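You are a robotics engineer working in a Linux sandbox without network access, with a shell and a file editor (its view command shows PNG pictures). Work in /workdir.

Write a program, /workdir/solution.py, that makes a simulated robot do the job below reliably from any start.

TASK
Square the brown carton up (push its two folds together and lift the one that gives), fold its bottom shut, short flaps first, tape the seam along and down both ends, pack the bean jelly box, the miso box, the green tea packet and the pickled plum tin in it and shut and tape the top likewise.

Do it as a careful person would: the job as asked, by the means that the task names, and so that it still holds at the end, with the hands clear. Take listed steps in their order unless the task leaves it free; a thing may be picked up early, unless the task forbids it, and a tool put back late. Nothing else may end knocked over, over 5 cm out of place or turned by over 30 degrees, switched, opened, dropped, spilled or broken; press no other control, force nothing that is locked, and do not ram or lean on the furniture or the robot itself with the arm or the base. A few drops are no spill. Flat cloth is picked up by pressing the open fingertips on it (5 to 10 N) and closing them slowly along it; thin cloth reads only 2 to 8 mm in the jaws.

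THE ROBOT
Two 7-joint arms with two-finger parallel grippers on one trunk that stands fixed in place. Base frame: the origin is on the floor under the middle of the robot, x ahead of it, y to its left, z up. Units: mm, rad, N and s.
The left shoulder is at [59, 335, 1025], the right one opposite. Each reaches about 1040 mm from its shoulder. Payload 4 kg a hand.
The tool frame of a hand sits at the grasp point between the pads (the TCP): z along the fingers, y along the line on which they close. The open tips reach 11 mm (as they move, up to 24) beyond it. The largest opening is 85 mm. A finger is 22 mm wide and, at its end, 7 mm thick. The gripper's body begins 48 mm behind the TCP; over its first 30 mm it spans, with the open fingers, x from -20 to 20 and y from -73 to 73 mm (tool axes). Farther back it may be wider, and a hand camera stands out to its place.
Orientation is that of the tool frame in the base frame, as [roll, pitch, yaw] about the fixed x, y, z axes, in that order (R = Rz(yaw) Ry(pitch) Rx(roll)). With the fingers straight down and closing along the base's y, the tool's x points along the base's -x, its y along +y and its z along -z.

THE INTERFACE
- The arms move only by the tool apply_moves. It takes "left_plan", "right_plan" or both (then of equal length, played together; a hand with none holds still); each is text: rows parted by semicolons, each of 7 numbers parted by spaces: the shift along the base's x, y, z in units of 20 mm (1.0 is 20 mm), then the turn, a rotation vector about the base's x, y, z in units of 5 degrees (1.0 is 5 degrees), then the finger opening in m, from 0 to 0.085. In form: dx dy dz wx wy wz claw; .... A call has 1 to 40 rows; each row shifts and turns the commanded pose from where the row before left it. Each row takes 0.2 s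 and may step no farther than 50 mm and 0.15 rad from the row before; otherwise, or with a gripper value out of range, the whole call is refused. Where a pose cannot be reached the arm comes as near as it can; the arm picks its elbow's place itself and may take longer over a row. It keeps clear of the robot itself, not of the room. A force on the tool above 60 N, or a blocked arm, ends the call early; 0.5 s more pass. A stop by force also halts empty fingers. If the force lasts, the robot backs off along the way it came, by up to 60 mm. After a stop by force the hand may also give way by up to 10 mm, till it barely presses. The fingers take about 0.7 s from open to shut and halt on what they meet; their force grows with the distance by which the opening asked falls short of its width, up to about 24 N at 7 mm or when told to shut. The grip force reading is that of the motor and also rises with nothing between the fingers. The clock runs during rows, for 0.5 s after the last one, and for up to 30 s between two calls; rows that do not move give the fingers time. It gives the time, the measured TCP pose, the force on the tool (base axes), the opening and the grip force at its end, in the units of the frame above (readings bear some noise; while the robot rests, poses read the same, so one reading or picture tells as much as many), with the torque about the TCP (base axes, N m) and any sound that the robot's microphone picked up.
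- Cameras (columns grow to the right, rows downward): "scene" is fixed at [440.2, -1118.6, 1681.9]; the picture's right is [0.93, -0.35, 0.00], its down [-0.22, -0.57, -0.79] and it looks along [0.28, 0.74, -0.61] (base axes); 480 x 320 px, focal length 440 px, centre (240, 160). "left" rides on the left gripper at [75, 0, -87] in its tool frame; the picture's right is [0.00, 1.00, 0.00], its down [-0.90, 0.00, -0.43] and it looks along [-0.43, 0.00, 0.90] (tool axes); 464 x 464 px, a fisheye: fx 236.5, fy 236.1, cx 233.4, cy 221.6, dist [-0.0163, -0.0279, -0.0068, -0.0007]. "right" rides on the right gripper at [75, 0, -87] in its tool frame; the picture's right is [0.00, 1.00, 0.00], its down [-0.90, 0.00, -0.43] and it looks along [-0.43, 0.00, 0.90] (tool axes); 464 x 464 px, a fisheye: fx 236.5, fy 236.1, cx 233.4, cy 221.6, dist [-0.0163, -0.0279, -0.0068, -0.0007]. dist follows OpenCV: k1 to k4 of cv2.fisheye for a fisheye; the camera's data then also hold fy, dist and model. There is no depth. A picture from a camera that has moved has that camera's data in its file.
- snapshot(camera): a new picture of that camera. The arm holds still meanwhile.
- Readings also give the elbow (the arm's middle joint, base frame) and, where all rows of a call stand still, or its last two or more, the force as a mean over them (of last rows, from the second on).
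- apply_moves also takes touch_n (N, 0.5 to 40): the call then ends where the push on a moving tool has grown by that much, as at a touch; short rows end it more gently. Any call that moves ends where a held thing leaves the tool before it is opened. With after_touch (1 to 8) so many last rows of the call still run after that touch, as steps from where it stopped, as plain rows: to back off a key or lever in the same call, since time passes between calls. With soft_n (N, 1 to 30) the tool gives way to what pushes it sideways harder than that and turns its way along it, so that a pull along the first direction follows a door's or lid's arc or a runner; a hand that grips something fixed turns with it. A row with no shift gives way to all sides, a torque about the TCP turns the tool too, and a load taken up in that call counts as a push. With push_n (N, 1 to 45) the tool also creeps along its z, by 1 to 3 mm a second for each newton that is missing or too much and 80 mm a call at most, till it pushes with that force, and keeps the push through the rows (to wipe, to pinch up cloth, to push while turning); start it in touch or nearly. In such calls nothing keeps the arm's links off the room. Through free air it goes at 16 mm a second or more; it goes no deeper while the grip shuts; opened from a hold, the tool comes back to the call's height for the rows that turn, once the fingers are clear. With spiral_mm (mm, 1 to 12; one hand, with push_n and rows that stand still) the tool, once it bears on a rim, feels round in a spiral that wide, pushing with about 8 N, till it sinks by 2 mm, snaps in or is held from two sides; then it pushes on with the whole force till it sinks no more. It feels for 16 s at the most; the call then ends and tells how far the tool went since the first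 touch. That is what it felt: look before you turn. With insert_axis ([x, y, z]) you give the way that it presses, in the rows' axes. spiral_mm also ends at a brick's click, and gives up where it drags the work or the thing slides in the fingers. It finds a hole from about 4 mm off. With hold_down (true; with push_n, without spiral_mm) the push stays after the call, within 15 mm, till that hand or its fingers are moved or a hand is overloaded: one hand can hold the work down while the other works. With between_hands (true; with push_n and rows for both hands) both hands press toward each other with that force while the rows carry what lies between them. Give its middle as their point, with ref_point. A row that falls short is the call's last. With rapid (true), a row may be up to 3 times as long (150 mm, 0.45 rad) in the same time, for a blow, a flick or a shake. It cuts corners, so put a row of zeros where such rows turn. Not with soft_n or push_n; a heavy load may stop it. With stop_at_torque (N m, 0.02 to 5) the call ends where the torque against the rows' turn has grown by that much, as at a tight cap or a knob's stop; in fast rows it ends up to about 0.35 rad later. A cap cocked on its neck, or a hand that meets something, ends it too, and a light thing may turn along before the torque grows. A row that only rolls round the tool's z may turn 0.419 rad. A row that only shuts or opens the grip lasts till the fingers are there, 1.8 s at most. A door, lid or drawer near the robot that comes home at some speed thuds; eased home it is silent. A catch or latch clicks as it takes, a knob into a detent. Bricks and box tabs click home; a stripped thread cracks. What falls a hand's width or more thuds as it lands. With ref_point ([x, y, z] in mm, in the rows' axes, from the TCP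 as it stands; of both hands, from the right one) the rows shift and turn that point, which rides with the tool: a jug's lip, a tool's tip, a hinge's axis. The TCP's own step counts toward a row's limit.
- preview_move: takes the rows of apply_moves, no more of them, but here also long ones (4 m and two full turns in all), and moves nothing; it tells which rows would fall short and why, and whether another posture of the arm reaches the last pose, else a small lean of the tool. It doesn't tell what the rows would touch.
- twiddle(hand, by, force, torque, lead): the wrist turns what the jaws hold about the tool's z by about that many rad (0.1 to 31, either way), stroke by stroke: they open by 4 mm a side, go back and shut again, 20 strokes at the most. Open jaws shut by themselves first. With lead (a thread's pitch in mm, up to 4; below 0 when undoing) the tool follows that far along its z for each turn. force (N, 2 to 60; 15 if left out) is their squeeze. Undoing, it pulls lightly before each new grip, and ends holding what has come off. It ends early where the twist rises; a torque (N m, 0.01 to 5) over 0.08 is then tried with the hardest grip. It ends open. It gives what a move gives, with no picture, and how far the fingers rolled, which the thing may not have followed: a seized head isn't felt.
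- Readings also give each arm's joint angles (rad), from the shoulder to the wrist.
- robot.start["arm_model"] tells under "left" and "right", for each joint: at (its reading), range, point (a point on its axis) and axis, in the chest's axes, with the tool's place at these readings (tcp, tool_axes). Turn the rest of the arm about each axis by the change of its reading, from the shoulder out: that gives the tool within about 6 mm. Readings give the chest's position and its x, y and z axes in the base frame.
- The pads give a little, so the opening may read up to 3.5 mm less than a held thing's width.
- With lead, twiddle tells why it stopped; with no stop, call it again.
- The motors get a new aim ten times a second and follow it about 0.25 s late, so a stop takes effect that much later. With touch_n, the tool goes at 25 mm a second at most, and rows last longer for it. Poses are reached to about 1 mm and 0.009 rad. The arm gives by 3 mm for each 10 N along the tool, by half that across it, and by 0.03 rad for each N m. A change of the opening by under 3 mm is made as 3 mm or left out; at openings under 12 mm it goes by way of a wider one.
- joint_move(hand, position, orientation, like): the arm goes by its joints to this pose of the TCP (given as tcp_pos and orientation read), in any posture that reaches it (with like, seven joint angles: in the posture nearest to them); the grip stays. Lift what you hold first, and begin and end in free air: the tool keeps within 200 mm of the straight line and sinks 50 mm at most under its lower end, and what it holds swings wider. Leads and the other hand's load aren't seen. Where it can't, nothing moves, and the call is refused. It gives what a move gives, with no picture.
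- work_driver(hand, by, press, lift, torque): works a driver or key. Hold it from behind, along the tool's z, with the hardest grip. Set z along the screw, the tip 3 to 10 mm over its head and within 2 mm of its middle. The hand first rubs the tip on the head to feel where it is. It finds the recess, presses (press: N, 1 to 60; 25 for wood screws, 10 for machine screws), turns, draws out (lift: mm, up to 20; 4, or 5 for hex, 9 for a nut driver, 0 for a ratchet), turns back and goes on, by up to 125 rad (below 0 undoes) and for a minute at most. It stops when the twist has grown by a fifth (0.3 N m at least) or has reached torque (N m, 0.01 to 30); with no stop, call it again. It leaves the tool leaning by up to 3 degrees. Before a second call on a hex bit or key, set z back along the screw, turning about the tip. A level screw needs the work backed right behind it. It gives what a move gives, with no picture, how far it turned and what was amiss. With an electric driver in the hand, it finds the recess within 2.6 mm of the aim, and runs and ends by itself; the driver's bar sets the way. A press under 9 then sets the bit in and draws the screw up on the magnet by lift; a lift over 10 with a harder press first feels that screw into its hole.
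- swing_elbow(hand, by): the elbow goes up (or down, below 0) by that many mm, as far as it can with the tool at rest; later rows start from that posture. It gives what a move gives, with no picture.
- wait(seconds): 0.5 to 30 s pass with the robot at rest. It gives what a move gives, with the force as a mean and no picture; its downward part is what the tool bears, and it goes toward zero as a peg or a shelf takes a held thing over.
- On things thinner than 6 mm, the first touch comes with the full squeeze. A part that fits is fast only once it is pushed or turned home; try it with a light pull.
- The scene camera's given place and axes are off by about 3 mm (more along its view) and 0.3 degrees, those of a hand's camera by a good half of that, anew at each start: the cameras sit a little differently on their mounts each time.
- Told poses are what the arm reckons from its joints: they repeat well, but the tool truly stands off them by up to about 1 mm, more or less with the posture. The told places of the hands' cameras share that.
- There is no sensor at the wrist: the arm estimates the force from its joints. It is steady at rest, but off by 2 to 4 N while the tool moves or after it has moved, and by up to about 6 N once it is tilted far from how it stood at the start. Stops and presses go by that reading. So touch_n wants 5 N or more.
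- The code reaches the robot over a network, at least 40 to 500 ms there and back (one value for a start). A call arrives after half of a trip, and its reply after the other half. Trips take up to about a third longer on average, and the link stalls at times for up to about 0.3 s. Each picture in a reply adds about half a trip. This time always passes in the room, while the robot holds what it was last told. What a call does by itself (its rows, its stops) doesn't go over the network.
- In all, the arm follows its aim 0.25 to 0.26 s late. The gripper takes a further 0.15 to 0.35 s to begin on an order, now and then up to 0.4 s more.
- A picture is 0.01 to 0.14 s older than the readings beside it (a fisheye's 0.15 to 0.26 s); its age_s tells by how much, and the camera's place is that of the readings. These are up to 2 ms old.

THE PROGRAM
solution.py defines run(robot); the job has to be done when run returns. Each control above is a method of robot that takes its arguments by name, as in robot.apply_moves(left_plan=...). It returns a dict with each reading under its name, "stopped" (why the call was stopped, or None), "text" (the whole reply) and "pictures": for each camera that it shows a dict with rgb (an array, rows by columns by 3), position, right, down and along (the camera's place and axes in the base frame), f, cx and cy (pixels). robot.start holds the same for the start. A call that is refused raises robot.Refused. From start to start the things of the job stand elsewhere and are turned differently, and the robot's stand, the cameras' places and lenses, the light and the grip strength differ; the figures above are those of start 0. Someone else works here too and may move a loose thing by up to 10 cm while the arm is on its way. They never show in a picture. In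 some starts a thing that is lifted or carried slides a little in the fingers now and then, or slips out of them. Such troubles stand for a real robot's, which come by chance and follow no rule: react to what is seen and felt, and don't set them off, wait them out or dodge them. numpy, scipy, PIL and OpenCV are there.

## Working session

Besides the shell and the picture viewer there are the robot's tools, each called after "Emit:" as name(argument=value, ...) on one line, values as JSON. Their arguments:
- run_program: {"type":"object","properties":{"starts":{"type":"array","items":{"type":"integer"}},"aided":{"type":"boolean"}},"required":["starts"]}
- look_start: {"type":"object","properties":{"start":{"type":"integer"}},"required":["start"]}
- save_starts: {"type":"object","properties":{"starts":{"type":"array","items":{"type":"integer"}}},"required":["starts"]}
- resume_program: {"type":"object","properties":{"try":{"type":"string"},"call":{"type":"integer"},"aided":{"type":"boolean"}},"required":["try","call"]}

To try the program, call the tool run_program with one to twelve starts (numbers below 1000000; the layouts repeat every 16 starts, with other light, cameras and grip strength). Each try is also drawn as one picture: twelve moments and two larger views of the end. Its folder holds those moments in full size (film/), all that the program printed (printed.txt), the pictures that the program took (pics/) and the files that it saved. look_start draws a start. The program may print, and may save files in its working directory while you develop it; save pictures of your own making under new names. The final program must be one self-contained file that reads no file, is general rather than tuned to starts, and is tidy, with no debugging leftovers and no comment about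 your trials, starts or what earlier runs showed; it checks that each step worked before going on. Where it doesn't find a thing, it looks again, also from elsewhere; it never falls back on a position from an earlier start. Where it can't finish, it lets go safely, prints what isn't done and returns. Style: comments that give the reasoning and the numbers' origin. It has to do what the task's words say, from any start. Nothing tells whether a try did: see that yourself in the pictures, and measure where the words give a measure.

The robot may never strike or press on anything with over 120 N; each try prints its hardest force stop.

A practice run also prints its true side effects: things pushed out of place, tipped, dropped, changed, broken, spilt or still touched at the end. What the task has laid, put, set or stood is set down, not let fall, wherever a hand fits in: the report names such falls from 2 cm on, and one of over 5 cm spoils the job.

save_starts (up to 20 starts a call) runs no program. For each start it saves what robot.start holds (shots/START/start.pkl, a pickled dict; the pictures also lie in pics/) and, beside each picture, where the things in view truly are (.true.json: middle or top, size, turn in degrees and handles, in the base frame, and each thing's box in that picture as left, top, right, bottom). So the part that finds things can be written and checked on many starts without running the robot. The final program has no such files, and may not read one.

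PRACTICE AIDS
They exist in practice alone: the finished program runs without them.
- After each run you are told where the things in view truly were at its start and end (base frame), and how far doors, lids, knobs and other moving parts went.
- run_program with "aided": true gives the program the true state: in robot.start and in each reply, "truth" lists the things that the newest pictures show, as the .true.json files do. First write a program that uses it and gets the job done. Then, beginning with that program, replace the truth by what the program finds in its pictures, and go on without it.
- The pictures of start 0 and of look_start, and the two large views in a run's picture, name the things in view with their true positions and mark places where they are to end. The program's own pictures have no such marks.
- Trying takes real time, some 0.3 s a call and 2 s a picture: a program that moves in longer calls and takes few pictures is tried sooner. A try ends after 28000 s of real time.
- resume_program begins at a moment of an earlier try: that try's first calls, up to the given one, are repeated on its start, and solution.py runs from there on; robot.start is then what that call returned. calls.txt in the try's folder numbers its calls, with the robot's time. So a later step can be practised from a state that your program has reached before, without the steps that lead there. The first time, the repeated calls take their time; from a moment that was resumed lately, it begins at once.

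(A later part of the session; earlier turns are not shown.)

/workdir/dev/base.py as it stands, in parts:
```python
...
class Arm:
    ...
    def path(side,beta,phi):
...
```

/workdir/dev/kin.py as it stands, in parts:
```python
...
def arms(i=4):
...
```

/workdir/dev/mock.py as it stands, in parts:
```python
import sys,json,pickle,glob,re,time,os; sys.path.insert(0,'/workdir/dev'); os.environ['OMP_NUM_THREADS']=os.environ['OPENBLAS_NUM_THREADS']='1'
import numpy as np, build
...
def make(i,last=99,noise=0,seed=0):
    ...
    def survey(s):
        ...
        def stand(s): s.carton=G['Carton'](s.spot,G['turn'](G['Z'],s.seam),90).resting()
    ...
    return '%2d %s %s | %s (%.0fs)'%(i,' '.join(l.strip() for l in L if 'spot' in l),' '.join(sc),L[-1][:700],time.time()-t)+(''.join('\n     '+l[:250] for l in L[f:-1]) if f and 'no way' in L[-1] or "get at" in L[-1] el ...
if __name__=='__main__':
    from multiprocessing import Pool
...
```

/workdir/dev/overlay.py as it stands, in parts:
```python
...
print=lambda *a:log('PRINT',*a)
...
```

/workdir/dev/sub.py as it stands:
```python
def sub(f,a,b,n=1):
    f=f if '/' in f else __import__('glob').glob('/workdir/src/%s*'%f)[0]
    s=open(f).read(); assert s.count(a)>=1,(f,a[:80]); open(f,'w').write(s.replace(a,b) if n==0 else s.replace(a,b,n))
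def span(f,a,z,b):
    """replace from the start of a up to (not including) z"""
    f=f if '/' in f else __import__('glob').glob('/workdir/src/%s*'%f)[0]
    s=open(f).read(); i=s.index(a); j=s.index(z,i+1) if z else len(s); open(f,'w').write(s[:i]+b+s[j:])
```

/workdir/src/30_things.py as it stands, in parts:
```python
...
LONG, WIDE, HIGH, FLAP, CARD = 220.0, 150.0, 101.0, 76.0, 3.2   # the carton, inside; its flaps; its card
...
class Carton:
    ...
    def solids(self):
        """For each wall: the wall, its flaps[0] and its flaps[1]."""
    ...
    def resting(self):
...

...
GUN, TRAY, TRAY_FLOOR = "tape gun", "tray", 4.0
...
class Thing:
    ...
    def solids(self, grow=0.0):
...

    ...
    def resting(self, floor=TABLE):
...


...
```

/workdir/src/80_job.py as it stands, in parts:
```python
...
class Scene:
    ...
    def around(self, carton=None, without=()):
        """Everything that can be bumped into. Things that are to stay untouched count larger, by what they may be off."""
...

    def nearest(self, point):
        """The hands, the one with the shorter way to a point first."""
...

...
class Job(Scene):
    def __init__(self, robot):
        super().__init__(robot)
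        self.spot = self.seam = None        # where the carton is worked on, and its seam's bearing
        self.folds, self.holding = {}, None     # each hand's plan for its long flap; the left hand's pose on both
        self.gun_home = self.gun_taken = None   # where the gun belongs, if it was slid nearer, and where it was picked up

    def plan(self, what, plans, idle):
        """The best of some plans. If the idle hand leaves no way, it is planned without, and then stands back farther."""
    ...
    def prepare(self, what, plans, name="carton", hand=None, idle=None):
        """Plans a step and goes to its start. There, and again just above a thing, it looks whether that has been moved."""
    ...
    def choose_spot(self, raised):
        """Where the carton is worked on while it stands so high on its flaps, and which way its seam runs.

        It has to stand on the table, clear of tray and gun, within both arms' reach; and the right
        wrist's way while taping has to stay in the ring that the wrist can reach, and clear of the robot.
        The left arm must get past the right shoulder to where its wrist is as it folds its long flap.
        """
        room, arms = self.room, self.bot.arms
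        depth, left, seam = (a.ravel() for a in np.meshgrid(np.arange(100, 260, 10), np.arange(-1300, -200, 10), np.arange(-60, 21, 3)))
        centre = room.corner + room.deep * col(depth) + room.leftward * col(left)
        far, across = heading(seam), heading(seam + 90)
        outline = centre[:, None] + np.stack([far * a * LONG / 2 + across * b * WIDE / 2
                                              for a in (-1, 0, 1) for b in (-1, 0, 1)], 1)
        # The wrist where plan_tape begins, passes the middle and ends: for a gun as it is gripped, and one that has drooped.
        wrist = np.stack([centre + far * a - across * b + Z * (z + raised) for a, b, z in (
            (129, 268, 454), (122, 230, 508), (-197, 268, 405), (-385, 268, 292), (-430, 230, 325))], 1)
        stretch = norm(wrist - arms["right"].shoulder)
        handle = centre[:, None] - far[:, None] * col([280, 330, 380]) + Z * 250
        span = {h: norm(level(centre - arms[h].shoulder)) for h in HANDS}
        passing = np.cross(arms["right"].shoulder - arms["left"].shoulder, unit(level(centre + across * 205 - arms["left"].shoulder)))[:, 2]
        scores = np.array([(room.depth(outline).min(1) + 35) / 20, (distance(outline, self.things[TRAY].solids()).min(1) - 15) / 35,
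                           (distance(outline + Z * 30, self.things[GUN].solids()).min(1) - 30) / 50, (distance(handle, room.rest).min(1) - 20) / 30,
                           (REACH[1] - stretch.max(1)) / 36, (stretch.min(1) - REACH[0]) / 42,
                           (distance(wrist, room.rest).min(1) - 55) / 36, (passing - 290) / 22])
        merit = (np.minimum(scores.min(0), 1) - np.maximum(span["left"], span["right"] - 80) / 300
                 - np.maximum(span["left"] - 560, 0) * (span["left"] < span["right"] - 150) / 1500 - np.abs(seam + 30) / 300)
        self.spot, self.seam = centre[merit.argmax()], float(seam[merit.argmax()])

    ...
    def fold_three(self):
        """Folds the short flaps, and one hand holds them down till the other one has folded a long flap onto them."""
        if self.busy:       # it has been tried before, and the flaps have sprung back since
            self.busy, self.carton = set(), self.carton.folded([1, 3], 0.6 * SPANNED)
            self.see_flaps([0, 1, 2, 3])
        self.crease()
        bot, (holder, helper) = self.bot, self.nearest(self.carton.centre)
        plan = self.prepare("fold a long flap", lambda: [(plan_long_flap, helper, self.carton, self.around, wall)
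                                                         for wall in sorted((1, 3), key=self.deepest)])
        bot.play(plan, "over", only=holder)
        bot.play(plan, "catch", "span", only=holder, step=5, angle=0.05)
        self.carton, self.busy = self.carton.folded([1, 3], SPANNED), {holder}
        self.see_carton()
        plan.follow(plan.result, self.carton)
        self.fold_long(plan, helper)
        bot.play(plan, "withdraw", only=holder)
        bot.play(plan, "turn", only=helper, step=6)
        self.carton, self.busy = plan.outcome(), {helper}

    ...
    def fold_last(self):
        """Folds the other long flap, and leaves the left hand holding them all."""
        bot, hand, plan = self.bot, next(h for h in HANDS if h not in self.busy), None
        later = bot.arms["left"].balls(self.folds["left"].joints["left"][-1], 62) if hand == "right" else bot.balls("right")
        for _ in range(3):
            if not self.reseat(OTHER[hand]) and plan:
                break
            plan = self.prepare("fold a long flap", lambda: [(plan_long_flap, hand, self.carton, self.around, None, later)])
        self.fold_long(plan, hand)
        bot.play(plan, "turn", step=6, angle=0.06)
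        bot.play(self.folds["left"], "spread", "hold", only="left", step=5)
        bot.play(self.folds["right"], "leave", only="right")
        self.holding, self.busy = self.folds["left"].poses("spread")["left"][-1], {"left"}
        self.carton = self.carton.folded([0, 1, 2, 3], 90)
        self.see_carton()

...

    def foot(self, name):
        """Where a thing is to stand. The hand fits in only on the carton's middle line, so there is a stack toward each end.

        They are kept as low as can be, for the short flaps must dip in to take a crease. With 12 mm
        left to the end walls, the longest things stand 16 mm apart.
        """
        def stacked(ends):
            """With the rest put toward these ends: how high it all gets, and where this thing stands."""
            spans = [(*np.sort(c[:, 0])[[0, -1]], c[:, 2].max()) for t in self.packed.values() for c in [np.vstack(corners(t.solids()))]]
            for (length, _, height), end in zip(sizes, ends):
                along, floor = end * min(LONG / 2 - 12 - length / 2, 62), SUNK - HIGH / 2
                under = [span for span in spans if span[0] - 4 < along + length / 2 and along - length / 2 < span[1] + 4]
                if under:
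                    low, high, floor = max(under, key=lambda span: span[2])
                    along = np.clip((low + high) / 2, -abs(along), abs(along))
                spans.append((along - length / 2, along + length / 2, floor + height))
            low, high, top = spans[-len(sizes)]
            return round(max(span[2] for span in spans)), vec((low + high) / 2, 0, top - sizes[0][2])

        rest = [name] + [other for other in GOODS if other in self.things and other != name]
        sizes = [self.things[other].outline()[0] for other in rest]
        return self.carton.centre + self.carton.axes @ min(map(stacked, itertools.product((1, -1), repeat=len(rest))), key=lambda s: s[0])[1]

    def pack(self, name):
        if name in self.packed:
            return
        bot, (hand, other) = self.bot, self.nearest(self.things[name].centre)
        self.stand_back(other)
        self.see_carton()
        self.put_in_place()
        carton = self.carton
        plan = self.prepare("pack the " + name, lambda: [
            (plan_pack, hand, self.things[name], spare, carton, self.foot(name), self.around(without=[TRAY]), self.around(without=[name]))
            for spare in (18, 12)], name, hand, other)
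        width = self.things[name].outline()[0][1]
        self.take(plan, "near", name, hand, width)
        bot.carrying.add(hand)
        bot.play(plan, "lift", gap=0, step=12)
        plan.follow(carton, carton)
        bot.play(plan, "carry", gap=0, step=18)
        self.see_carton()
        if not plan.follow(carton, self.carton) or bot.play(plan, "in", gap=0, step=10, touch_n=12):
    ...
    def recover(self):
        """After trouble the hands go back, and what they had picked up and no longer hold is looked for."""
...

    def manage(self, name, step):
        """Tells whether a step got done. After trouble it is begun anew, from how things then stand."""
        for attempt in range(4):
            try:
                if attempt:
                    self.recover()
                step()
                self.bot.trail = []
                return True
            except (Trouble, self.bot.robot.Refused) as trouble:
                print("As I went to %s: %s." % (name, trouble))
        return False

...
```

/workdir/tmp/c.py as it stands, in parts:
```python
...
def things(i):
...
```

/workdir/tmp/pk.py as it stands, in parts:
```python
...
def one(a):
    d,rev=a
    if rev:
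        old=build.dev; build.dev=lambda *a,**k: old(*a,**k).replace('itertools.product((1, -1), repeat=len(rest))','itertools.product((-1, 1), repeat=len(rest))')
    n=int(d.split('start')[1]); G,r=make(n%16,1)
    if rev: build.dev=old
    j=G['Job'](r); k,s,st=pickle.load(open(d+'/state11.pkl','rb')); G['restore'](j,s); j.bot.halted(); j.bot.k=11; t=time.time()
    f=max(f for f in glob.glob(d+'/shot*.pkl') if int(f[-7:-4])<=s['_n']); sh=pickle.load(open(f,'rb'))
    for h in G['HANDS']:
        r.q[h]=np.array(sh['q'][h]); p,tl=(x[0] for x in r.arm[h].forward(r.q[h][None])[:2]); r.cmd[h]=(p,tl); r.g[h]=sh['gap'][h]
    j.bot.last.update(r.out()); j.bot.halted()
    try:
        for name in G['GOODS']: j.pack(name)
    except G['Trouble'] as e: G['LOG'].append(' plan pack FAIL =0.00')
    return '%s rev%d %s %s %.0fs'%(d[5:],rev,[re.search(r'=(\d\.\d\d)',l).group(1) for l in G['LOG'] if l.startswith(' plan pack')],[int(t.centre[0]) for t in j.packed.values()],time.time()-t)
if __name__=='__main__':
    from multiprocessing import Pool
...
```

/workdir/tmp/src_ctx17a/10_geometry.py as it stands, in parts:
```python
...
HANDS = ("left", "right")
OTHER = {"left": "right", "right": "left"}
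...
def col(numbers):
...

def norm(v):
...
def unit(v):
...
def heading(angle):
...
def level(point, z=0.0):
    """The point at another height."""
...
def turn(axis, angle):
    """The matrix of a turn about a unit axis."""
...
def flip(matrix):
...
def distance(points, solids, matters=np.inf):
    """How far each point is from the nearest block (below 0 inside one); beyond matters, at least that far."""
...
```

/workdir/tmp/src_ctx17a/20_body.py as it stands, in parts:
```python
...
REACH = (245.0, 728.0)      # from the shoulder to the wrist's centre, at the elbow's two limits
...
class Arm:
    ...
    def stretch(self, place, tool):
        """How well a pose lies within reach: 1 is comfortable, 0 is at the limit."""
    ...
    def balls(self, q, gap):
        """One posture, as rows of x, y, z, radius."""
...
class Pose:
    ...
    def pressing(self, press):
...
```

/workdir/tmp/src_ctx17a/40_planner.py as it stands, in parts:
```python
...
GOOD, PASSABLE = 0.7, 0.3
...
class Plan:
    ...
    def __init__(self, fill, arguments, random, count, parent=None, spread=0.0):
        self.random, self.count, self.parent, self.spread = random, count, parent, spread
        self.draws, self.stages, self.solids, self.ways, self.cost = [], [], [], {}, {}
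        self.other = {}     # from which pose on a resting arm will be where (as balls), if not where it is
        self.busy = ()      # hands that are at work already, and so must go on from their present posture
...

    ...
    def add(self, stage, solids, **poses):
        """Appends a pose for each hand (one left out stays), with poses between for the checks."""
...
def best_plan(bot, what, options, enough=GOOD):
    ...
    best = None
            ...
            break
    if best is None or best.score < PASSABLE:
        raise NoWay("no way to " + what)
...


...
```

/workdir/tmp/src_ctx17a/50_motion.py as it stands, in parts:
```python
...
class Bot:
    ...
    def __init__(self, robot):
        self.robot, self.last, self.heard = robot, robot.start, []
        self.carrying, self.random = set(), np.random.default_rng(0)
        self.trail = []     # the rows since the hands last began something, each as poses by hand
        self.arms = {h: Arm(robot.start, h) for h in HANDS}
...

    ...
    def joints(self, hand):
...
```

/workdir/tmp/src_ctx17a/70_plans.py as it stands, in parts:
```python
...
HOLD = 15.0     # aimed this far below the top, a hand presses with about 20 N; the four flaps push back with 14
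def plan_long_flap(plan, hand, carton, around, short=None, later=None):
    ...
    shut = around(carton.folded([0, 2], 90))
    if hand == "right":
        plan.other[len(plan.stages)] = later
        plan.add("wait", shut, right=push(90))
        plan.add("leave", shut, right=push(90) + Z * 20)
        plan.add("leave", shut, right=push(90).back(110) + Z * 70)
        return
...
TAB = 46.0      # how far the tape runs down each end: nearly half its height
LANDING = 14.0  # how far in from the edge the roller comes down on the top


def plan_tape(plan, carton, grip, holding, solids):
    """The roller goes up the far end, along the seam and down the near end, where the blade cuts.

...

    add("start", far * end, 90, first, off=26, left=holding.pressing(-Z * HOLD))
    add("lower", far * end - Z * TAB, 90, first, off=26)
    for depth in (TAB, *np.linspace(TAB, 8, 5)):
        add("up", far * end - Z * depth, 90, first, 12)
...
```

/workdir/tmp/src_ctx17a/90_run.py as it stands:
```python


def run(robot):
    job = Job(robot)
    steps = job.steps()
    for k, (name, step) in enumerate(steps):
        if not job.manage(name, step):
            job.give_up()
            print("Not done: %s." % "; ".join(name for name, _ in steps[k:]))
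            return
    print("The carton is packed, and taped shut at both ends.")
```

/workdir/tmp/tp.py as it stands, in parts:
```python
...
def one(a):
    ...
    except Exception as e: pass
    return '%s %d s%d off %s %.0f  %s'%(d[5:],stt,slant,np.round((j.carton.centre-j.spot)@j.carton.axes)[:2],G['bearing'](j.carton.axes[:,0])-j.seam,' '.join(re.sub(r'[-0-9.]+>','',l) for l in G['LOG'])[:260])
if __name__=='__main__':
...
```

```bash
cd /workdir && python3 - <<'E'
import sys; sys.path.insert(0,'dev')
from sub import *
sub('80','''(129, 268, 454), (122, 230, 508),''','''(109, 268, 446), (102, 230, 500),''')
sub('80','''(REACH[1] - stretch.max(1)) / 36''','''(REACH[1] - stretch.max(1)) / 22''')
sub('80','''# The wrist where plan_tape begins, passes the middle and ends:''','''# The wrist as the roller is at the far edge, in the middle and at the end:''')
sub('70','''    add("start", far * end, 90, first, off=26, left=holding.pressing(-Z * HOLD))
    add("lower", far * end - Z * TAB, 90, first, off=26)
''','''    add("start", far * end, 90, first + 6, off=26, left=holding.pressing(-Z * HOLD))
    add("lower", far * end - Z * TAB, 90, first + 2, off=26)
''')
# feet
sub('80','''    def foot(self, name):
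        """Where a thing is to stand.''','''    def feet(self, name):
        """Where a thing may stand.''')
sub('80','''        return self.carton.centre + self.carton.axes @ min(map(stacked, itertools.product((1, -1), repeat=len(rest))), key=lambda s: s[0])[1]
''','''        ways = [min((stacked((end, *ends)) for ends in itertools.product((-1, 1), repeat=len(rest) - 1)), key=lambda s: s[0]) for end in (-1, 1)]
        return [self.carton.centre + self.carton.axes @ foot for top, foot in ways if top == min(way[0] for way in ways)]
''')
sub('80','''spare, carton, self.foot(name), self.around(without=[TRAY]), self.around(without=[name]))
            for spare in (18, 12)], name, hand, other)''','''spare, carton, foot, self.around(without=[TRAY]), self.around(without=[name]))
            for foot in self.feet(name) for spare in (18, 12)], name, hand, other)''')
# either hand may span
sub('80','''        bot, (holder, helper) = self.bot, self.nearest(self.carton.centre)
        plan = self.prepare("fold a long flap", lambda: [(plan_long_flap, helper, self.carton, self.around, wall)
                                                         for wall in sorted((1, 3), key=self.deepest)])
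''','''        plan = self.prepare("fold a long flap", lambda: [
            (plan_long_flap, hand, self.carton, self.around, wall)
            for hand in self.nearest(self.carton.centre)[::-1][:1 + self.again] for wall in sorted((1, 3), key=self.deepest)])
        bot, helper, holder = self.bot, plan.arguments[0], OTHER[plan.arguments[0]]
''')
sub('40','''        self.random, self.count, self.parent, self.spread = random, count, parent, spread
''','''        self.arguments, self.random, self.count, self.parent, self.spread = arguments, random, count, parent, spread
''')
sub('40','''best.score < PASSABLE:''','''best.score < bot.passable:''')
sub('50','''        self.carrying, self.random = set(), np.random.default_rng(0)
''','''        self.carrying, self.random, self.passable = set(), np.random.default_rng(0), PASSABLE
''')
sub('80','''        self.gun_home = self.gun_taken = None   # where the gun belongs, if it was slid nearer, and where it was picked up
''','''        self.gun_home = self.gun_taken = None   # where the gun belongs, if it was slid nearer, and where it was picked up
        self.again = 0                      # how often the present step has been begun anew
''')
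sub('80','''        """Tells whether a step got done. After trouble it is begun anew, from how things then stand."""
        for attempt in range(4):
            try:
                if attempt:
                    self.recover()
''','''        """Tells whether a step got done. After trouble it is begun anew, from how things then stand, and tighter plans will do."""
        for self.again in range(4):
            self.bot.passable = PASSABLE / 2 ** self.again
            try:
                if self.again:
                    self.recover()
''')
E
grep -n "PASSABLE" src/*.py; timeout 500 python3 dev/mock.py 11,13,10,15; grep -A1 -E "plan (tape|pack)" tmp/mock1[0135].txt | grep -E "plan (tape|pack)|why" | sed -E 's/[0-9.>-]*>[0-9.>-]*//g' | cut -c1-170
```

```text
src/40_planner.py:7:GOOD, PASSABLE = 0.7, 0.3
src/50_motion.py:12:        self.carrying, self.random, self.passable = set(), np.random.default_rng(0), PASSABLE
src/80_job.py:773:            self.bot.passable = PASSABLE / 2 ** self.again
11 spot [651.8 249.6 740. ] -33.0 5:fold=0.58 SLID SLID | FAILED 7 tape the bottom call 92 NoWay('no way to tape the seam')  (105s)
      PLAN FAIL tape the seam ['-0.08>0.06>0.07>0.07>0.07']
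           why: 0.07 apart down53 link0-[   0    0 -250] ; 0.68 r reach over9
13 spot [613.9 214.9 740. ] -30.0 spot [607.1 222.2 740. ] -24.0 SLID SLID SLID | == END call 326 t=862 {'rip': 82, 'snap': 2} (101s)
10 spot [607.2 221.9 740. ] -30.0 spot [572.7 272.  740. ] -18.0 17:tape=0.64 SLID SLID SLID | == END call 325 t=854 {'rip': 82, 'snap': 2} (131s)
15 spot [ 611.5 -150.   740. ] -45.0 spot [ 611.5 -150.   740. ] -48.0 12:pack=0.45 13:pack=0.50 | == END call 307 t=811 {'rip': 82, 'snap': 2} (116s)
tmp/mock10.txt: plan tape the seam =1.00  4s ['r az-149 ln58', 'l az111 ln57']
tmp/mock10.txt: plan pack the bean jelly box =0.81  5s ['l az117 ln13']
tmp/mock10.txt: plan pack the miso box =0.72  7s ['l az-166 ln11']
tmp/mock10.txt: plan pack the green tea packet =0.74  6s ['l az177 ln11']
tmp/mock10.txt: plan pack the pickled plum tin =0.72  6s ['l az164 ln12']
tmp/mock10.txt: plan tape the seam =0.64  13s ['r az-134 ln56', 'l az123 ln51']
tmp/mock10.txt-      why: 0.64 r down50 [   0    0 -250] s9 ; 0.80 apart cut54 [ -7 -55 -63]-[ 80 -52  88]
tmp/mock13.txt: plan tape the seam =1.00 1.00 2s ['r az-139 ln51', 'l az87 ln41']
tmp/mock13.txt: plan pack the bean jelly box =0.83  3s ['l az26 ln1']
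tmp/mock13.txt: plan pack the miso box =0.74  7s ['l az101 ln11']
tmp/mock13.txt: plan pack the green tea packet =0.76  7s ['l az-132 ln17']
tmp/mock13.txt: plan pack the pickled plum tin =0.74  8s ['l az141 ln9']
tmp/mock13.txt: plan tape the seam =1.00 1.00 3s ['r az-138 ln54', 'l az98 ln49']
tmp/mock15.txt: plan tape the seam =0.96  6s ['r az-165 ln59', 'l az85 ln45']
tmp/mock15.txt: plan pack the bean jelly box =0.76    14s ['l az148 ln27']
tmp/mock15.txt: plan pack the miso box =0.45   9s ['l az149 ln16']
tmp/mock15.txt-      why: 0.45 l down30 [ -42   15 -110] s22 ; 0.45 l reach in25
tmp/mock15.txt: plan pack the green tea packet =0.50   10s ['l az-172 ln13']
tmp/mock15.txt-      why: 0.50 l down29 [-42  15 -93] s22 ; 0.51 l reach in25
tmp/mock15.txt: plan pack the pickled plum tin =0.73  6s ['l az138 ln35']
tmp/mock15.txt: plan tape the seam =1.00 1.00 3s ['r az-169 ln60', 'l az85 ln48']
```

```bash
cd /workdir && python3 - <<'E'
import sys; sys.path.insert(0,'dev')
from sub import *
sub('80','''        later = bot.arms["left"].balls(self.folds["left"].joints["left"][-1], 62) if hand == "right" else bot.balls("right")
''','''        if hand == "right":
            later = bot.arms["left"].balls(self.folds["left"].joints["left"][-1], 62)
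        else:   # the right arm as it is, and its wrist as it will be at the seam's end
            later = np.vstack([bot.balls("right"), np.c_[self.carton.centre + TAPING_WRIST[-2:] @ self.carton.axes.T, [42, 42]]])
''')
sub('80','''        # The wrist as the roller is at the far edge, in the middle and at the end: for a gun as it is gripped, and one that has drooped.
        wrist = np.stack([centre + far * a - across * b + Z * (z + raised) for a, b, z in (
            (109, 268, 446), (102, 230, 500), (-197, 268, 405), (-385, 268, 292), (-430, 230, 325))], 1)
''','''        wrist = (centre + Z * (raised + HIGH / 2 + CARD))[:, None] + TAPING_WRIST @ flip(turn(Z, seam))
''')
sub('70','''LANDING = 14.0  # how far in from the edge the roller comes down on the top
''','''LANDING = 14.0  # how far in from the edge the roller comes down on the top
# Where plan_tape takes the right wrist, in the carton's frame: at the far edge, in the middle and at the end.
# Its own weight turns the gun by up to 12 degrees in the fingers; that gives the second and the last row.
TAPING_WRIST = np.array([(109, -268, 392), (102, -230, 446), (-197, -268, 351), (-385, -268, 238), (-430, -230, 271)])
''')
E
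cat > tmp/sc.py <<'E'
import sys,pickle,glob; sys.path.insert(0,'/workdir/dev'); import os; os.environ['STAND']='1'
from mock import *
def one(a):
    i,x,y,seam=a; G,r=make(i,7); t=time.time()
    def cs(s,raised): s.spot,s.seam=np.array([x,y,740.]),float(seam)
    G['Job'].choose_spot=cs; G['Job'].stand=lambda s,e:None
    def sq(s): s.carton=G['Carton'](s.spot,G['turn'](G['Z'],s.seam),90).resting()
    G['Job'].square=sq; G['run'](r); L=G['LOG']
    return '%s %.0fs\n'%(a,time.time()-t)+'\n'.join('   '+re.sub(r'[-0-9.]+>','',l)[:170] for l in L if re.match(r' plan (fold a long|tape)| PLAN FAIL|      why',l))
if __name__=='__main__':
    from multiprocessing import Pool
    for s in Pool(2).imap(one,eval(sys.argv[1])): print(s,flush=True)
E
timeout 400 python3 tmp/sc.py "[(11,630,270,-30),(11,623,263,-27),(11,644,255,-30),(11,637,248,-27)]"
```

```text
(11, 630, 270, -30) 48s
    plan fold a long flap =0.89 -1.45 0.89 25s ['l az60 ln6', 'r az-160 ln58']
    plan fold a long flap =1.00 1.00 1s ['l az100 ln37']
    plan tape the seam =0.61 0.61 17s ['r az-150 ln59', 'l az104 ln48']
         why: 0.61 r reach over9 ; 0.61 apart down45 link0-[   0    0 -250]
(11, 623, 263, -27) 48s
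    plan fold a long flap =0.91 -0.39 0.91 25s ['l az63 ln7', 'r az-171 ln60']
    plan fold a long flap =1.00 1.00 1s ['l az86 ln35']
    plan tape the seam =0.60 0.60 17s ['r az-149 ln61', 'l az109 ln40']
         why: 0.60 r reach over9 ; 0.61 apart along37 [  7  55 -63]-[80 -1 88]
(11, 644, 255, -30) 35s
    PLAN FAIL fold a long flap ['-0.52', '-0.11']
         why: -0.48 apart fold14 [-42  15 -93]-[ -6 -10 -16] ; 0.52 l reach over2 ; 0.88 l ease catch3[ 0.1  1.1 -0.5  0.5 -2.5 -1.9  1.8]
         why: -0.11 apart fold13 [   0    0 -165]-[-42 -15 -93] ; 0.96 l catch3 [ -7 -46   7] s22
(11, 637, 248, -27) 55s
    plan fold a long flap =0.97 -0.59 0.97 24s ['l az63 ln12', 'r az-123 ln30']
    plan fold a long flap =0.99 0.99 1s ['l az106 ln47']
    plan tape the seam =0.48 0.48 25s ['r az-149 ln61', 'l az109 ln38']
         why: 0.48 r reach over9 ; 0.53 apart along38 [ -7 -55 -63]-[80 -1 88] ; 0.72 l ease let go67[-1.   1.  -1.4  1.2 -2.8 -1.3  1.1]
```

```bash
cd /workdir && wc -l src/*.py && grep -n "def choose_spot" -A95 src/70_plans.py src/80_job.py src/90_run.py | cut -d- -f2- | head -150
```

```text
   147 src/10_geometry.py
   192 src/20_body.py
   191 src/30_things.py
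   246 src/40_planner.py
   157 src/50_motion.py
   259 src/60_vision.py
   505 src/70_plans.py
   805 src/80_job.py
    11 src/90_run.py
  2513 total
src/80_job.py:258:    def choose_spot(self, raised):
259-        """Where the carton is worked on while it stands so high on its flaps, and which way its seam runs.
260-
261-        It has to stand on the table, clear of tray and gun, within both arms' reach; and the right
262-        wrist's way while taping has to stay in the ring that the wrist can reach, and clear of the robot.
263-        The left arm must get past the right shoulder to where its wrist is as it folds its long flap.
264-        """
265-        room, arms = self.room, self.bot.arms
266-        depth, left, seam = (a.ravel() for a in np.meshgrid(np.arange(100, 260, 10), np.arange(-1300, -200, 10), np.arange(-60, 21, 3)))
267-        centre = room.corner + room.deep * col(depth) + room.leftward * col(left)
268-        far, across = heading(seam), heading(seam + 90)
269-        outline = centre[:, None] + np.stack([far * a * LONG / 2 + across * b * WIDE / 2
270-                                              for a in (-1, 0, 1) for b in (-1, 0, 1)], 1)
271-        wrist = (centre + Z * (raised + HIGH / 2 + CARD))[:, None] + TAPING_WRIST @ flip(turn(Z, seam))
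272-        stretch = norm(wrist - arms["right"].shoulder)
273-        handle = centre[:, None] - far[:, None] * col([280, 330, 380]) + Z * 250
274-        span = {h: norm(level(centre - arms[h].shoulder)) for h in HANDS}
275-        passing = np.cross(arms["right"].shoulder - arms["left"].shoulder, unit(level(centre + across * 205 - arms["left"].shoulder)))[:, 2]
276-        scores = np.array([(room.depth(outline).min(1) + 35) / 20, (distance(outline, self.things[TRAY].solids()).min(1) - 15) / 35,
277-                           (distance(outline + Z * 30, self.things[GUN].solids()).min(1) - 30) / 50, (distance(handle, room.rest).min(1) - 20) / 30,
278-                           (REACH[1] - stretch.max(1)) / 22, (stretch.min(1) - REACH[0]) / 42,
279-                           (distance(wrist, room.rest).min(1) - 55) / 36, (passing - 290) / 22])
280-        merit = (np.minimum(scores.min(0), 1) - np.maximum(span["left"], span["right"] - 80) / 300
281-                 - np.maximum(span["left"] - 560, 0) * (span["left"] < span["right"] - 150) / 1500 - np.abs(seam + 30) / 300)
282-        self.spot, self.seam = centre[merit.argmax()], float(seam[merit.argmax()])
283-
284-    def slidings(self, hand):
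285-        """How to slide the flat carton so that its folds are nearer to the arms and have room.
286-
287-        A push on its far edge can turn it, but takes it only 15 degrees aside; farther aside, it has to be drawn.
288-        """
289-        carton, room = self.carton, self.room
290-        length, yaw, slip = (a.ravel() for a in np.meshgrid(np.arange(40, 170, 10), np.arange(-36, 37, 3), np.r_[-10:11:5, -90:91:15]))
291-        drawn = np.abs(slip) > 15
292-        start = bearing(carton.axes[:, 2])
293-        way = -heading(start + yaw / 2 + slip) * col(length)
294-
295-        def at(t, along, far):
296-            return carton.centre + way * t + heading(start + yaw * t + 90) * along + heading(start + yaw * t) * far
297-
298-        half = (LONG + WIDE) / 2
299-        sides = lambda t: np.stack([at(t, a, f) for a in (-half, half) for f in np.linspace(-1, 1, 9) * (HIGH / 2 + FLAP)], 1)
300-        beside = np.vstack([self.things[TRAY].solids(), self.things[GUN].solids()])
301-        gaps = [distance(sides(t), beside).min(1) for t in (0.3, 0.6, 1)]
302-        folds = {h: at(1, half * SIDE[h], 0) for h in HANDS}
303-        # An arm that leans by 30 degrees reaches 860 mm over the table; a turn takes 3 mm of way for each degree.
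304-        # When the squared carton is turned, the left wrist starts 185 mm beyond where the left fold is now.
305-        scores = ([(930 - norm(level(folds[h] - self.bot.arms[h].shoulder))) / 70 for h in HANDS]
306-                  + [(norm(level(at(1, half + 185, 0) - self.bot.arms["left"].shoulder)) - REACH[0]) / 45]
307-                  + [(room.depth(folds[h]) - 45) / 8 for h in HANDS]
308-                  + [(distance(folds[h], beside) - 20) / 40 for h in HANDS]
309-                  + [gaps[0] / 10, gaps[1] / 15, gaps[2] / 28])
310-        possible = (3 * np.abs(yaw) <= length * ~drawn) & (room.depth(carton.centre + way) > 45)
311-        merit = np.minimum(1, np.min(scores, 0)) - length / 800 - np.abs(yaw) / 300 - np.minimum(np.abs(slip), 30) / 150
312-        best = np.where(possible, merit, -np.inf).argmax()
313-        goal = carton.turned(turn(Z, yaw[best]), carton.centre + way[best])
314-        return [(plan_shift if drawn[best] else plan_slide, hand, carton, goal, self.around)]
315-
316-    def squarings(self):
317-        # Leaning over at 135 degrees, the left wall must pass above the tray and what is on it.
318-        carton = self.carton
319-        fold = carton.wall(0)[0] + carton.axes[:, 0] * LONG / 2
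320-        free = distance(fold + carton.axes[:, 2] * col(np.linspace(-127, 127, 9)), self.things[TRAY].solids()).min()
321-        return ((plan_squaring, carton, slide, self.around) for slide in np.clip(np.array([75, 120, 45]) - free, 0, 110))
322-
323-    def slide_carton(self):
324-        bot, hand = self.bot, self.nearest(self.carton.centre)[0]
325-        self.stand_back(OTHER[hand])
326-        plan = self.prepare("slide the carton", lambda: self.slidings(hand), idle=OTHER[hand])
327-        bot.play(plan, "down", step=8)
328-        bot.play(plan, "push", step=6, angle=0.03)
329-        bot.play(plan, "leave")
330-        self.carton = plan.outcome()
331-        self.see_carton()
332-
333-    def lift_fold(self, higher):
334-        """Pushes the flat carton's folds together and lifts the one that gives, with the right tips so many mm higher than usual."""
335-        bot = self.bot
336-        plan, leftward = self.prepare("square the carton", self.squarings), self.carton.axes[:, 0]
337-        bot.play(plan, "down")
338-        bot.play(plan, "low", step=4)
339-        if not all(self.check_there(h, 4) for h in HANDS):
340-            bot.retreat()
341-            raise NoWay("something lies beside the carton's folds")
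342-        # Heights count to a millimetre here, so the arms' own small misses are made up for. The left tips may graze the table.
343-        shift = {h: Z * (bot.told[h].place[2] - bot.place(h)[2] + more) for h, more in zip(HANDS, (-1.2, higher))}
344-        # A carton that is lifted without opening stays 22 mm longer than one that has opened to 40 degrees;
345-        # left tips that ride up over their fold rise by its 5 mm.
346-        for stage, least, most in (("squeeze", 14, 40), ("crack", 3, 18), ("raise", -4, 30)):
347-            bot.play(plan, stage, shift=shift, step=3, angle=0.06)
348-            if not (self.check_squeeze(leftward, least, most) and self.check_height("left", -9, 3.5)):
349-                bot.retreat()
350-                self.see_carton(self.carton.but(skew=6).resting())      # once it has been raised, it no longer lies quite flat
351-                return
352-        bot.play(plan, "upright", step=7, angle=0.06)
353-        bot.play(plan, "let go", step=25)
```

```bash
cd /workdir && cat src/90_run.py && cat tmp/sc.py && cat tmp/sp.py
```

```text
def run(robot):
    job = Job(robot)
    steps = job.steps()
    for k, (name, step) in enumerate(steps):
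        if not job.manage(name, step):
            job.give_up()
            print("Not done: %s." % "; ".join(name for name, _ in steps[k:]))
            return
    print("The carton is packed, and taped shut at both ends.")
import sys,pickle,glob; sys.path.insert(0,'/workdir/dev'); import os; os.environ['STAND']='1'
from mock import *
def one(a):
    i,x,y,seam=a; G,r=make(i,7); t=time.time()
    def cs(s,raised): s.spot,s.seam=np.array([x,y,740.]),float(seam)
    G['Job'].choose_spot=cs; G['Job'].stand=lambda s,e:None
    def sq(s): s.carton=G['Carton'](s.spot,G['turn'](G['Z'],s.seam),90).resting()
    G['Job'].square=sq; G['run'](r); L=G['LOG']
    return '%s %.0fs\n'%(a,time.time()-t)+'\n'.join('   '+re.sub(r'[-0-9.]+>','',l)[:170] for l in L if re.match(r' plan (fold a long|tape)| PLAN FAIL|      why',l))
if __name__=='__main__':
    from multiprocessing import Pool
    for s in Pool(2).imap(one,eval(sys.argv[1])): print(s,flush=True)
import sys,pickle,glob; sys.path.insert(0,'/workdir/dev')
from mock import *
np.set_printoptions(precision=2,suppress=True,linewidth=200)
def scores(G,j,raised,mode):
    globals().update({k:G[k] for k in 'Z col heading norm LONG WIDE HANDS level unit distance TRAY GUN REACH'.split()})
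    room, arms = j.room, j.bot.arms
    depth, left, seam = (a.ravel() for a in np.meshgrid(np.arange(100, 260, 10), np.arange(-1300, -200, 10), np.arange(-60, 21, 3)))
    centre = room.corner + room.deep * col(depth) + room.leftward * col(left)
    far, across = heading(seam), heading(seam + 90)
    outline = centre[:, None] + np.stack([far * a * LONG / 2 + across * b * WIDE / 2 for a in (-1, 0, 1) for b in (-1, 0, 1)], 1)
    W=lambda a,b,z: centre + far * a - across * b + Z * z
    sh=arms['right'].shoulder
    handle = centre[:, None] - far[:, None] * col([280, 330, 380]) + Z * 250
    span = {h: norm(level(centre - arms[h].shoulder)) for h in HANDS}
    passing = np.cross(arms["right"].shoulder - arms["left"].shoulder, unit(level(centre + across * 205 - arms["left"].shoulder)))[:, 2]
    if mode=='old':
        w=[W(170,268,480)-sh,W(-200,268,480)-sh,W(-390,268,290)-sh]
        three=[(REACH[1] - norm(w[0])) / 40, (np.minimum(norm(w[1]), norm(w[2])) - REACH[0]) / 42,(distance(w[2] + sh, room.rest) - 42) / 22]
    else:
        three=[np.min([(REACH[1]-norm(W(*p)+Z*r-sh))/36 for p in((122,230,508),(129,268,454)) for r in raised],0),
           np.min([(norm(W(*p)+Z*r-sh)-REACH[0])/42 for p in((-197,268,405),(-385,268,292),(-430,230,325)) for r in raised],0),
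           np.min([(distance(W(*p)+Z*r,room.rest)-55)/36 for p in((-385,268,292),(-430,230,325)) for r in raised],0)]
    s = np.array([(room.depth(outline).min(1) + 35) / 20, (distance(outline, j.things[TRAY].solids()).min(1) - 15) / 35,
                       (distance(outline + Z * 30, j.things[GUN].solids()).min(1) - 30) / 50, (distance(handle, room.rest).min(1) - 20) / 30,*three,(passing - 290) / 22])
    merit = (np.minimum(s.min(0), 1) - np.maximum(span["left"], span["right"] - 80) / 300
             - np.maximum(span["left"] - 560, 0) * (span["left"] < span["right"] - 150) / 1500 - np.abs(seam + 30) / 300)
    i=merit.argmax(); return '%s %d L%d R%d %s'%(centre[i,:2].astype(int),seam[i],span['left'][i],span['right'][i],np.minimum(s[:,i],2))
for i in (10,11,13,0,1,15,3,8,12):
    G,r=make(i,1); j=G['Job'](r); j.survey(); print(i)
    for nm,ra,mode in(('old',0,'old'),('both',(0,76),''),('bot',(76,),''),('top',(0,),'')): print('  ',nm,scores(G,j,ra,mode))
```

```bash
cd /workdir && cat > tmp/sp2.py <<'E'
import sys; sys.path.insert(0,'/workdir/dev')
from mock import *
np.set_printoptions(precision=2,suppress=True,linewidth=200)
def scores(G,j,raised,lim):
    globals().update({k:G[k] for k in 'Z col heading norm LONG WIDE HANDS level unit distance TRAY GUN REACH TAPING_WRIST flip turn HIGH CARD'.split()})
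    room, arms = j.room, j.bot.arms
    depth, left, seam = (a.ravel() for a in np.meshgrid(np.arange(100, 260, 10), np.arange(-1300, -200, 10), np.arange(-60, 21, 3)))
    centre = room.corner + room.deep * col(depth) + room.leftward * col(left)
    far, across = heading(seam), heading(seam + 90)
    outline = centre[:, None] + np.stack([far * a * LONG / 2 + across * b * WIDE / 2 for a in (-1, 0, 1) for b in (-1, 0, 1)], 1)
    wrist = (centre + Z * (raised + HIGH / 2 + CARD))[:, None] + TAPING_WRIST @ flip(turn(Z, seam))
    stretch = norm(wrist - arms["right"].shoulder)
    handle = centre[:, None] - far[:, None] * col([280, 330, 380]) + Z * 250
    span = {h: norm(level(centre - arms[h].shoulder)) for h in HANDS}
    passing = np.cross(arms["right"].shoulder - arms["left"].shoulder, unit(level(centre + across * 205 - arms["left"].shoulder)))[:, 2]
    s = np.array([(room.depth(outline).min(1) + 35) / 20, (distance(outline, j.things[TRAY].solids()).min(1) - 15) / 35,
                           (distance(outline + Z * 30, j.things[GUN].solids()).min(1) - 30) / 50, (distance(handle, room.rest).min(1) - 20) / 30,
                           (REACH[1] - stretch.max(1)) / 22, (stretch.min(1) - REACH[0]) / 42,
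                           (distance(wrist, room.rest).min(1) - 55) / 36, (passing - 290) / 22])
    merit = (np.minimum(s.min(0), 1) - np.maximum(span["left"], span["right"] - 80) / 300
             - np.maximum(span["left"] - lim[0], 0) * (span["left"] < span["right"] - 150) / lim[1] - np.abs(seam + 30) / 300)
    i=merit.argmax(); return '%s %d L%d R%d %s'%(centre[i,:2].astype(int),seam[i],span['left'][i],span['right'][i],np.minimum(s[:,i],2))
for i in (10,11,13):
  for seed in (1,2):
    G,r=make(i,seed); j=G['Job'](r); j.survey(); print(i)
    for nm,ra,lim in(('bot',76,(560,1500)),('bot',76,(575,60)),('bot',76,(570,100)),('top',0,(560,1500)),('top',0,(575,60))): print('  ',nm,lim,scores(G,j,ra,lim))
E
time python3 tmp/sp2.py; grep -n "TAPING_WRIST =" -B4 -A4 src/*.py
```

```text
10
   bot (560, 1500) [607 221] -27 L561 R776 [1.4 2.  1.1 2.  2.  2.  1.4 2. ]
   bot (575, 60) [607 221] -27 L561 R776 [1.4 2.  1.1 2.  2.  2.  1.4 2. ]
   bot (570, 100) [607 221] -27 L561 R776 [1.4 2.  1.1 2.  2.  2.  1.4 2. ]
   top (560, 1500) [607 221] -24 L561 R776 [1.2 2.  1.2 2.  2.  2.  1.  2. ]
   top (575, 60) [614 214] -24 L569 R776 [1.2 2.  1.  2.  2.  2.  1.2 2. ]
10
   bot (560, 1500) [607 221] -27 L561 R776 [1.4 2.  1.1 2.  2.  2.  1.4 2. ]
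   bot (575, 60) [607 221] -27 L561 R776 [1.4 2.  1.1 2.  2.  2.  1.4 2. ]
   bot (570, 100) [607 221] -27 L561 R776 [1.4 2.  1.1 2.  2.  2.  1.4 2. ]
   top (560, 1500) [607 221] -24 L561 R776 [1.2 2.  1.2 2.  2.  2.  1.  2. ]
   top (575, 60) [614 214] -24 L569 R776 [1.2 2.  1.  2.  2.  2.  1.2 2. ]
11
   bot (560, 1500) [651 249] -33 L599 R828 [1.9 2.  1.4 2.  1.  2.  1.2 2. ]
   bot (575, 60) [630 270] -30 L575 R828 [1.7 2.  2.  2.  0.9 2.  0.8 2. ]
   bot (570, 100) [630 270] -30 L575 R828 [1.7 2.  2.  2.  0.9 2.  0.8 2. ]
   top (560, 1500) [665 235] -27 L615 R828 [1.5 2.  1.  2.  1.2 2.  0.9 2. ]
   top (575, 60) [630 270] -21 L575 R828 [1.1 2.  2.  2.  0.7 2.  0.6 2. ]
11
   bot (560, 1500) [651 249] -33 L599 R828 [1.9 2.  1.4 2.  1.  2.  1.2 2. ]
   bot (575, 60) [630 270] -30 L575 R828 [1.7 2.  2.  2.  0.9 2.  0.8 2. ]
   bot (570, 100) [630 270] -30 L575 R828 [1.7 2.  2.  2.  0.9 2.  0.8 2. ]
   top (560, 1500) [665 235] -27 L615 R828 [1.5 2.  1.  2.  1.2 2.  0.9 2. ]
   top (575, 60) [630 270] -21 L575 R828 [1.1 2.  2.  2.  0.7 2.  0.6 2. ]
13
   bot (560, 1500) [613 214] -30 L567 R782 [1.6 2.  2.  2.  2.  2.  1.1 2. ]
   bot (575, 60) [613 214] -30 L567 R782 [1.6 2.  2.  2.  2.  2.  1.1 2. ]
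   bot (570, 100) [613 214] -30 L567 R782 [1.6 2.  2.  2.  2.  2.  1.1 2. ]
   top (560, 1500) [668 156] -30 L634 R784 [1.6 2.  1.2 2.  2.  2.  2.  2. ]
   top (575, 60) [668 156] -30 L634 R784 [1.6 2.  1.2 2.  2.  2.  2.  2. ]
13
   bot (560, 1500) [613 214] -30 L567 R782 [1.6 2.  2.  2.  2.  2.  1.1 2. ]
   bot (575, 60) [613 214] -30 L567 R782 [1.6 2.  2.  2.  2.  2.  1.1 2. ]
   bot (570, 100) [613 214] -30 L567 R782 [1.6 2.  2.  2.  2.  2.  1.1 2. ]
   top (560, 1500) [668 156] -30 L634 R784 [1.6 2.  1.2 2.  2.  2.  2.  2. ]
   top (575, 60) [668 156] -30 L634 R784 [1.6 2.  1.2 2.  2.  2.  2.  2. ]
src/70_plans.py-411-TAB = 46.0      # how far the tape runs down each end: nearly half its height
src/70_plans.py-412-LANDING = 14.0  # how far in from the edge the roller comes down on the top
src/70_plans.py-413-# Where plan_tape takes the right wrist, in the carton's frame: at the far edge, in the middle and at the end.
src/70_plans.py-414-# Its own weight turns the gun by up to 12 degrees in the fingers; that gives the second and the last row.
src/70_plans.py:415:TAPING_WRIST = np.array([(109, -268, 392), (102, -230, 446), (-197, -268, 351), (-385, -268, 238), (-430, -230, 271)])
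src/70_plans.py-416-
src/70_plans.py-417-
src/70_plans.py-418-def plan_tape(plan, carton, grip, holding, solids):
src/70_plans.py-419-    """The roller goes up the far end, along the seam and down the near end, where the blade cuts.
real	0m15.222s
user	0m13.203s
sys	0m1.574s
```

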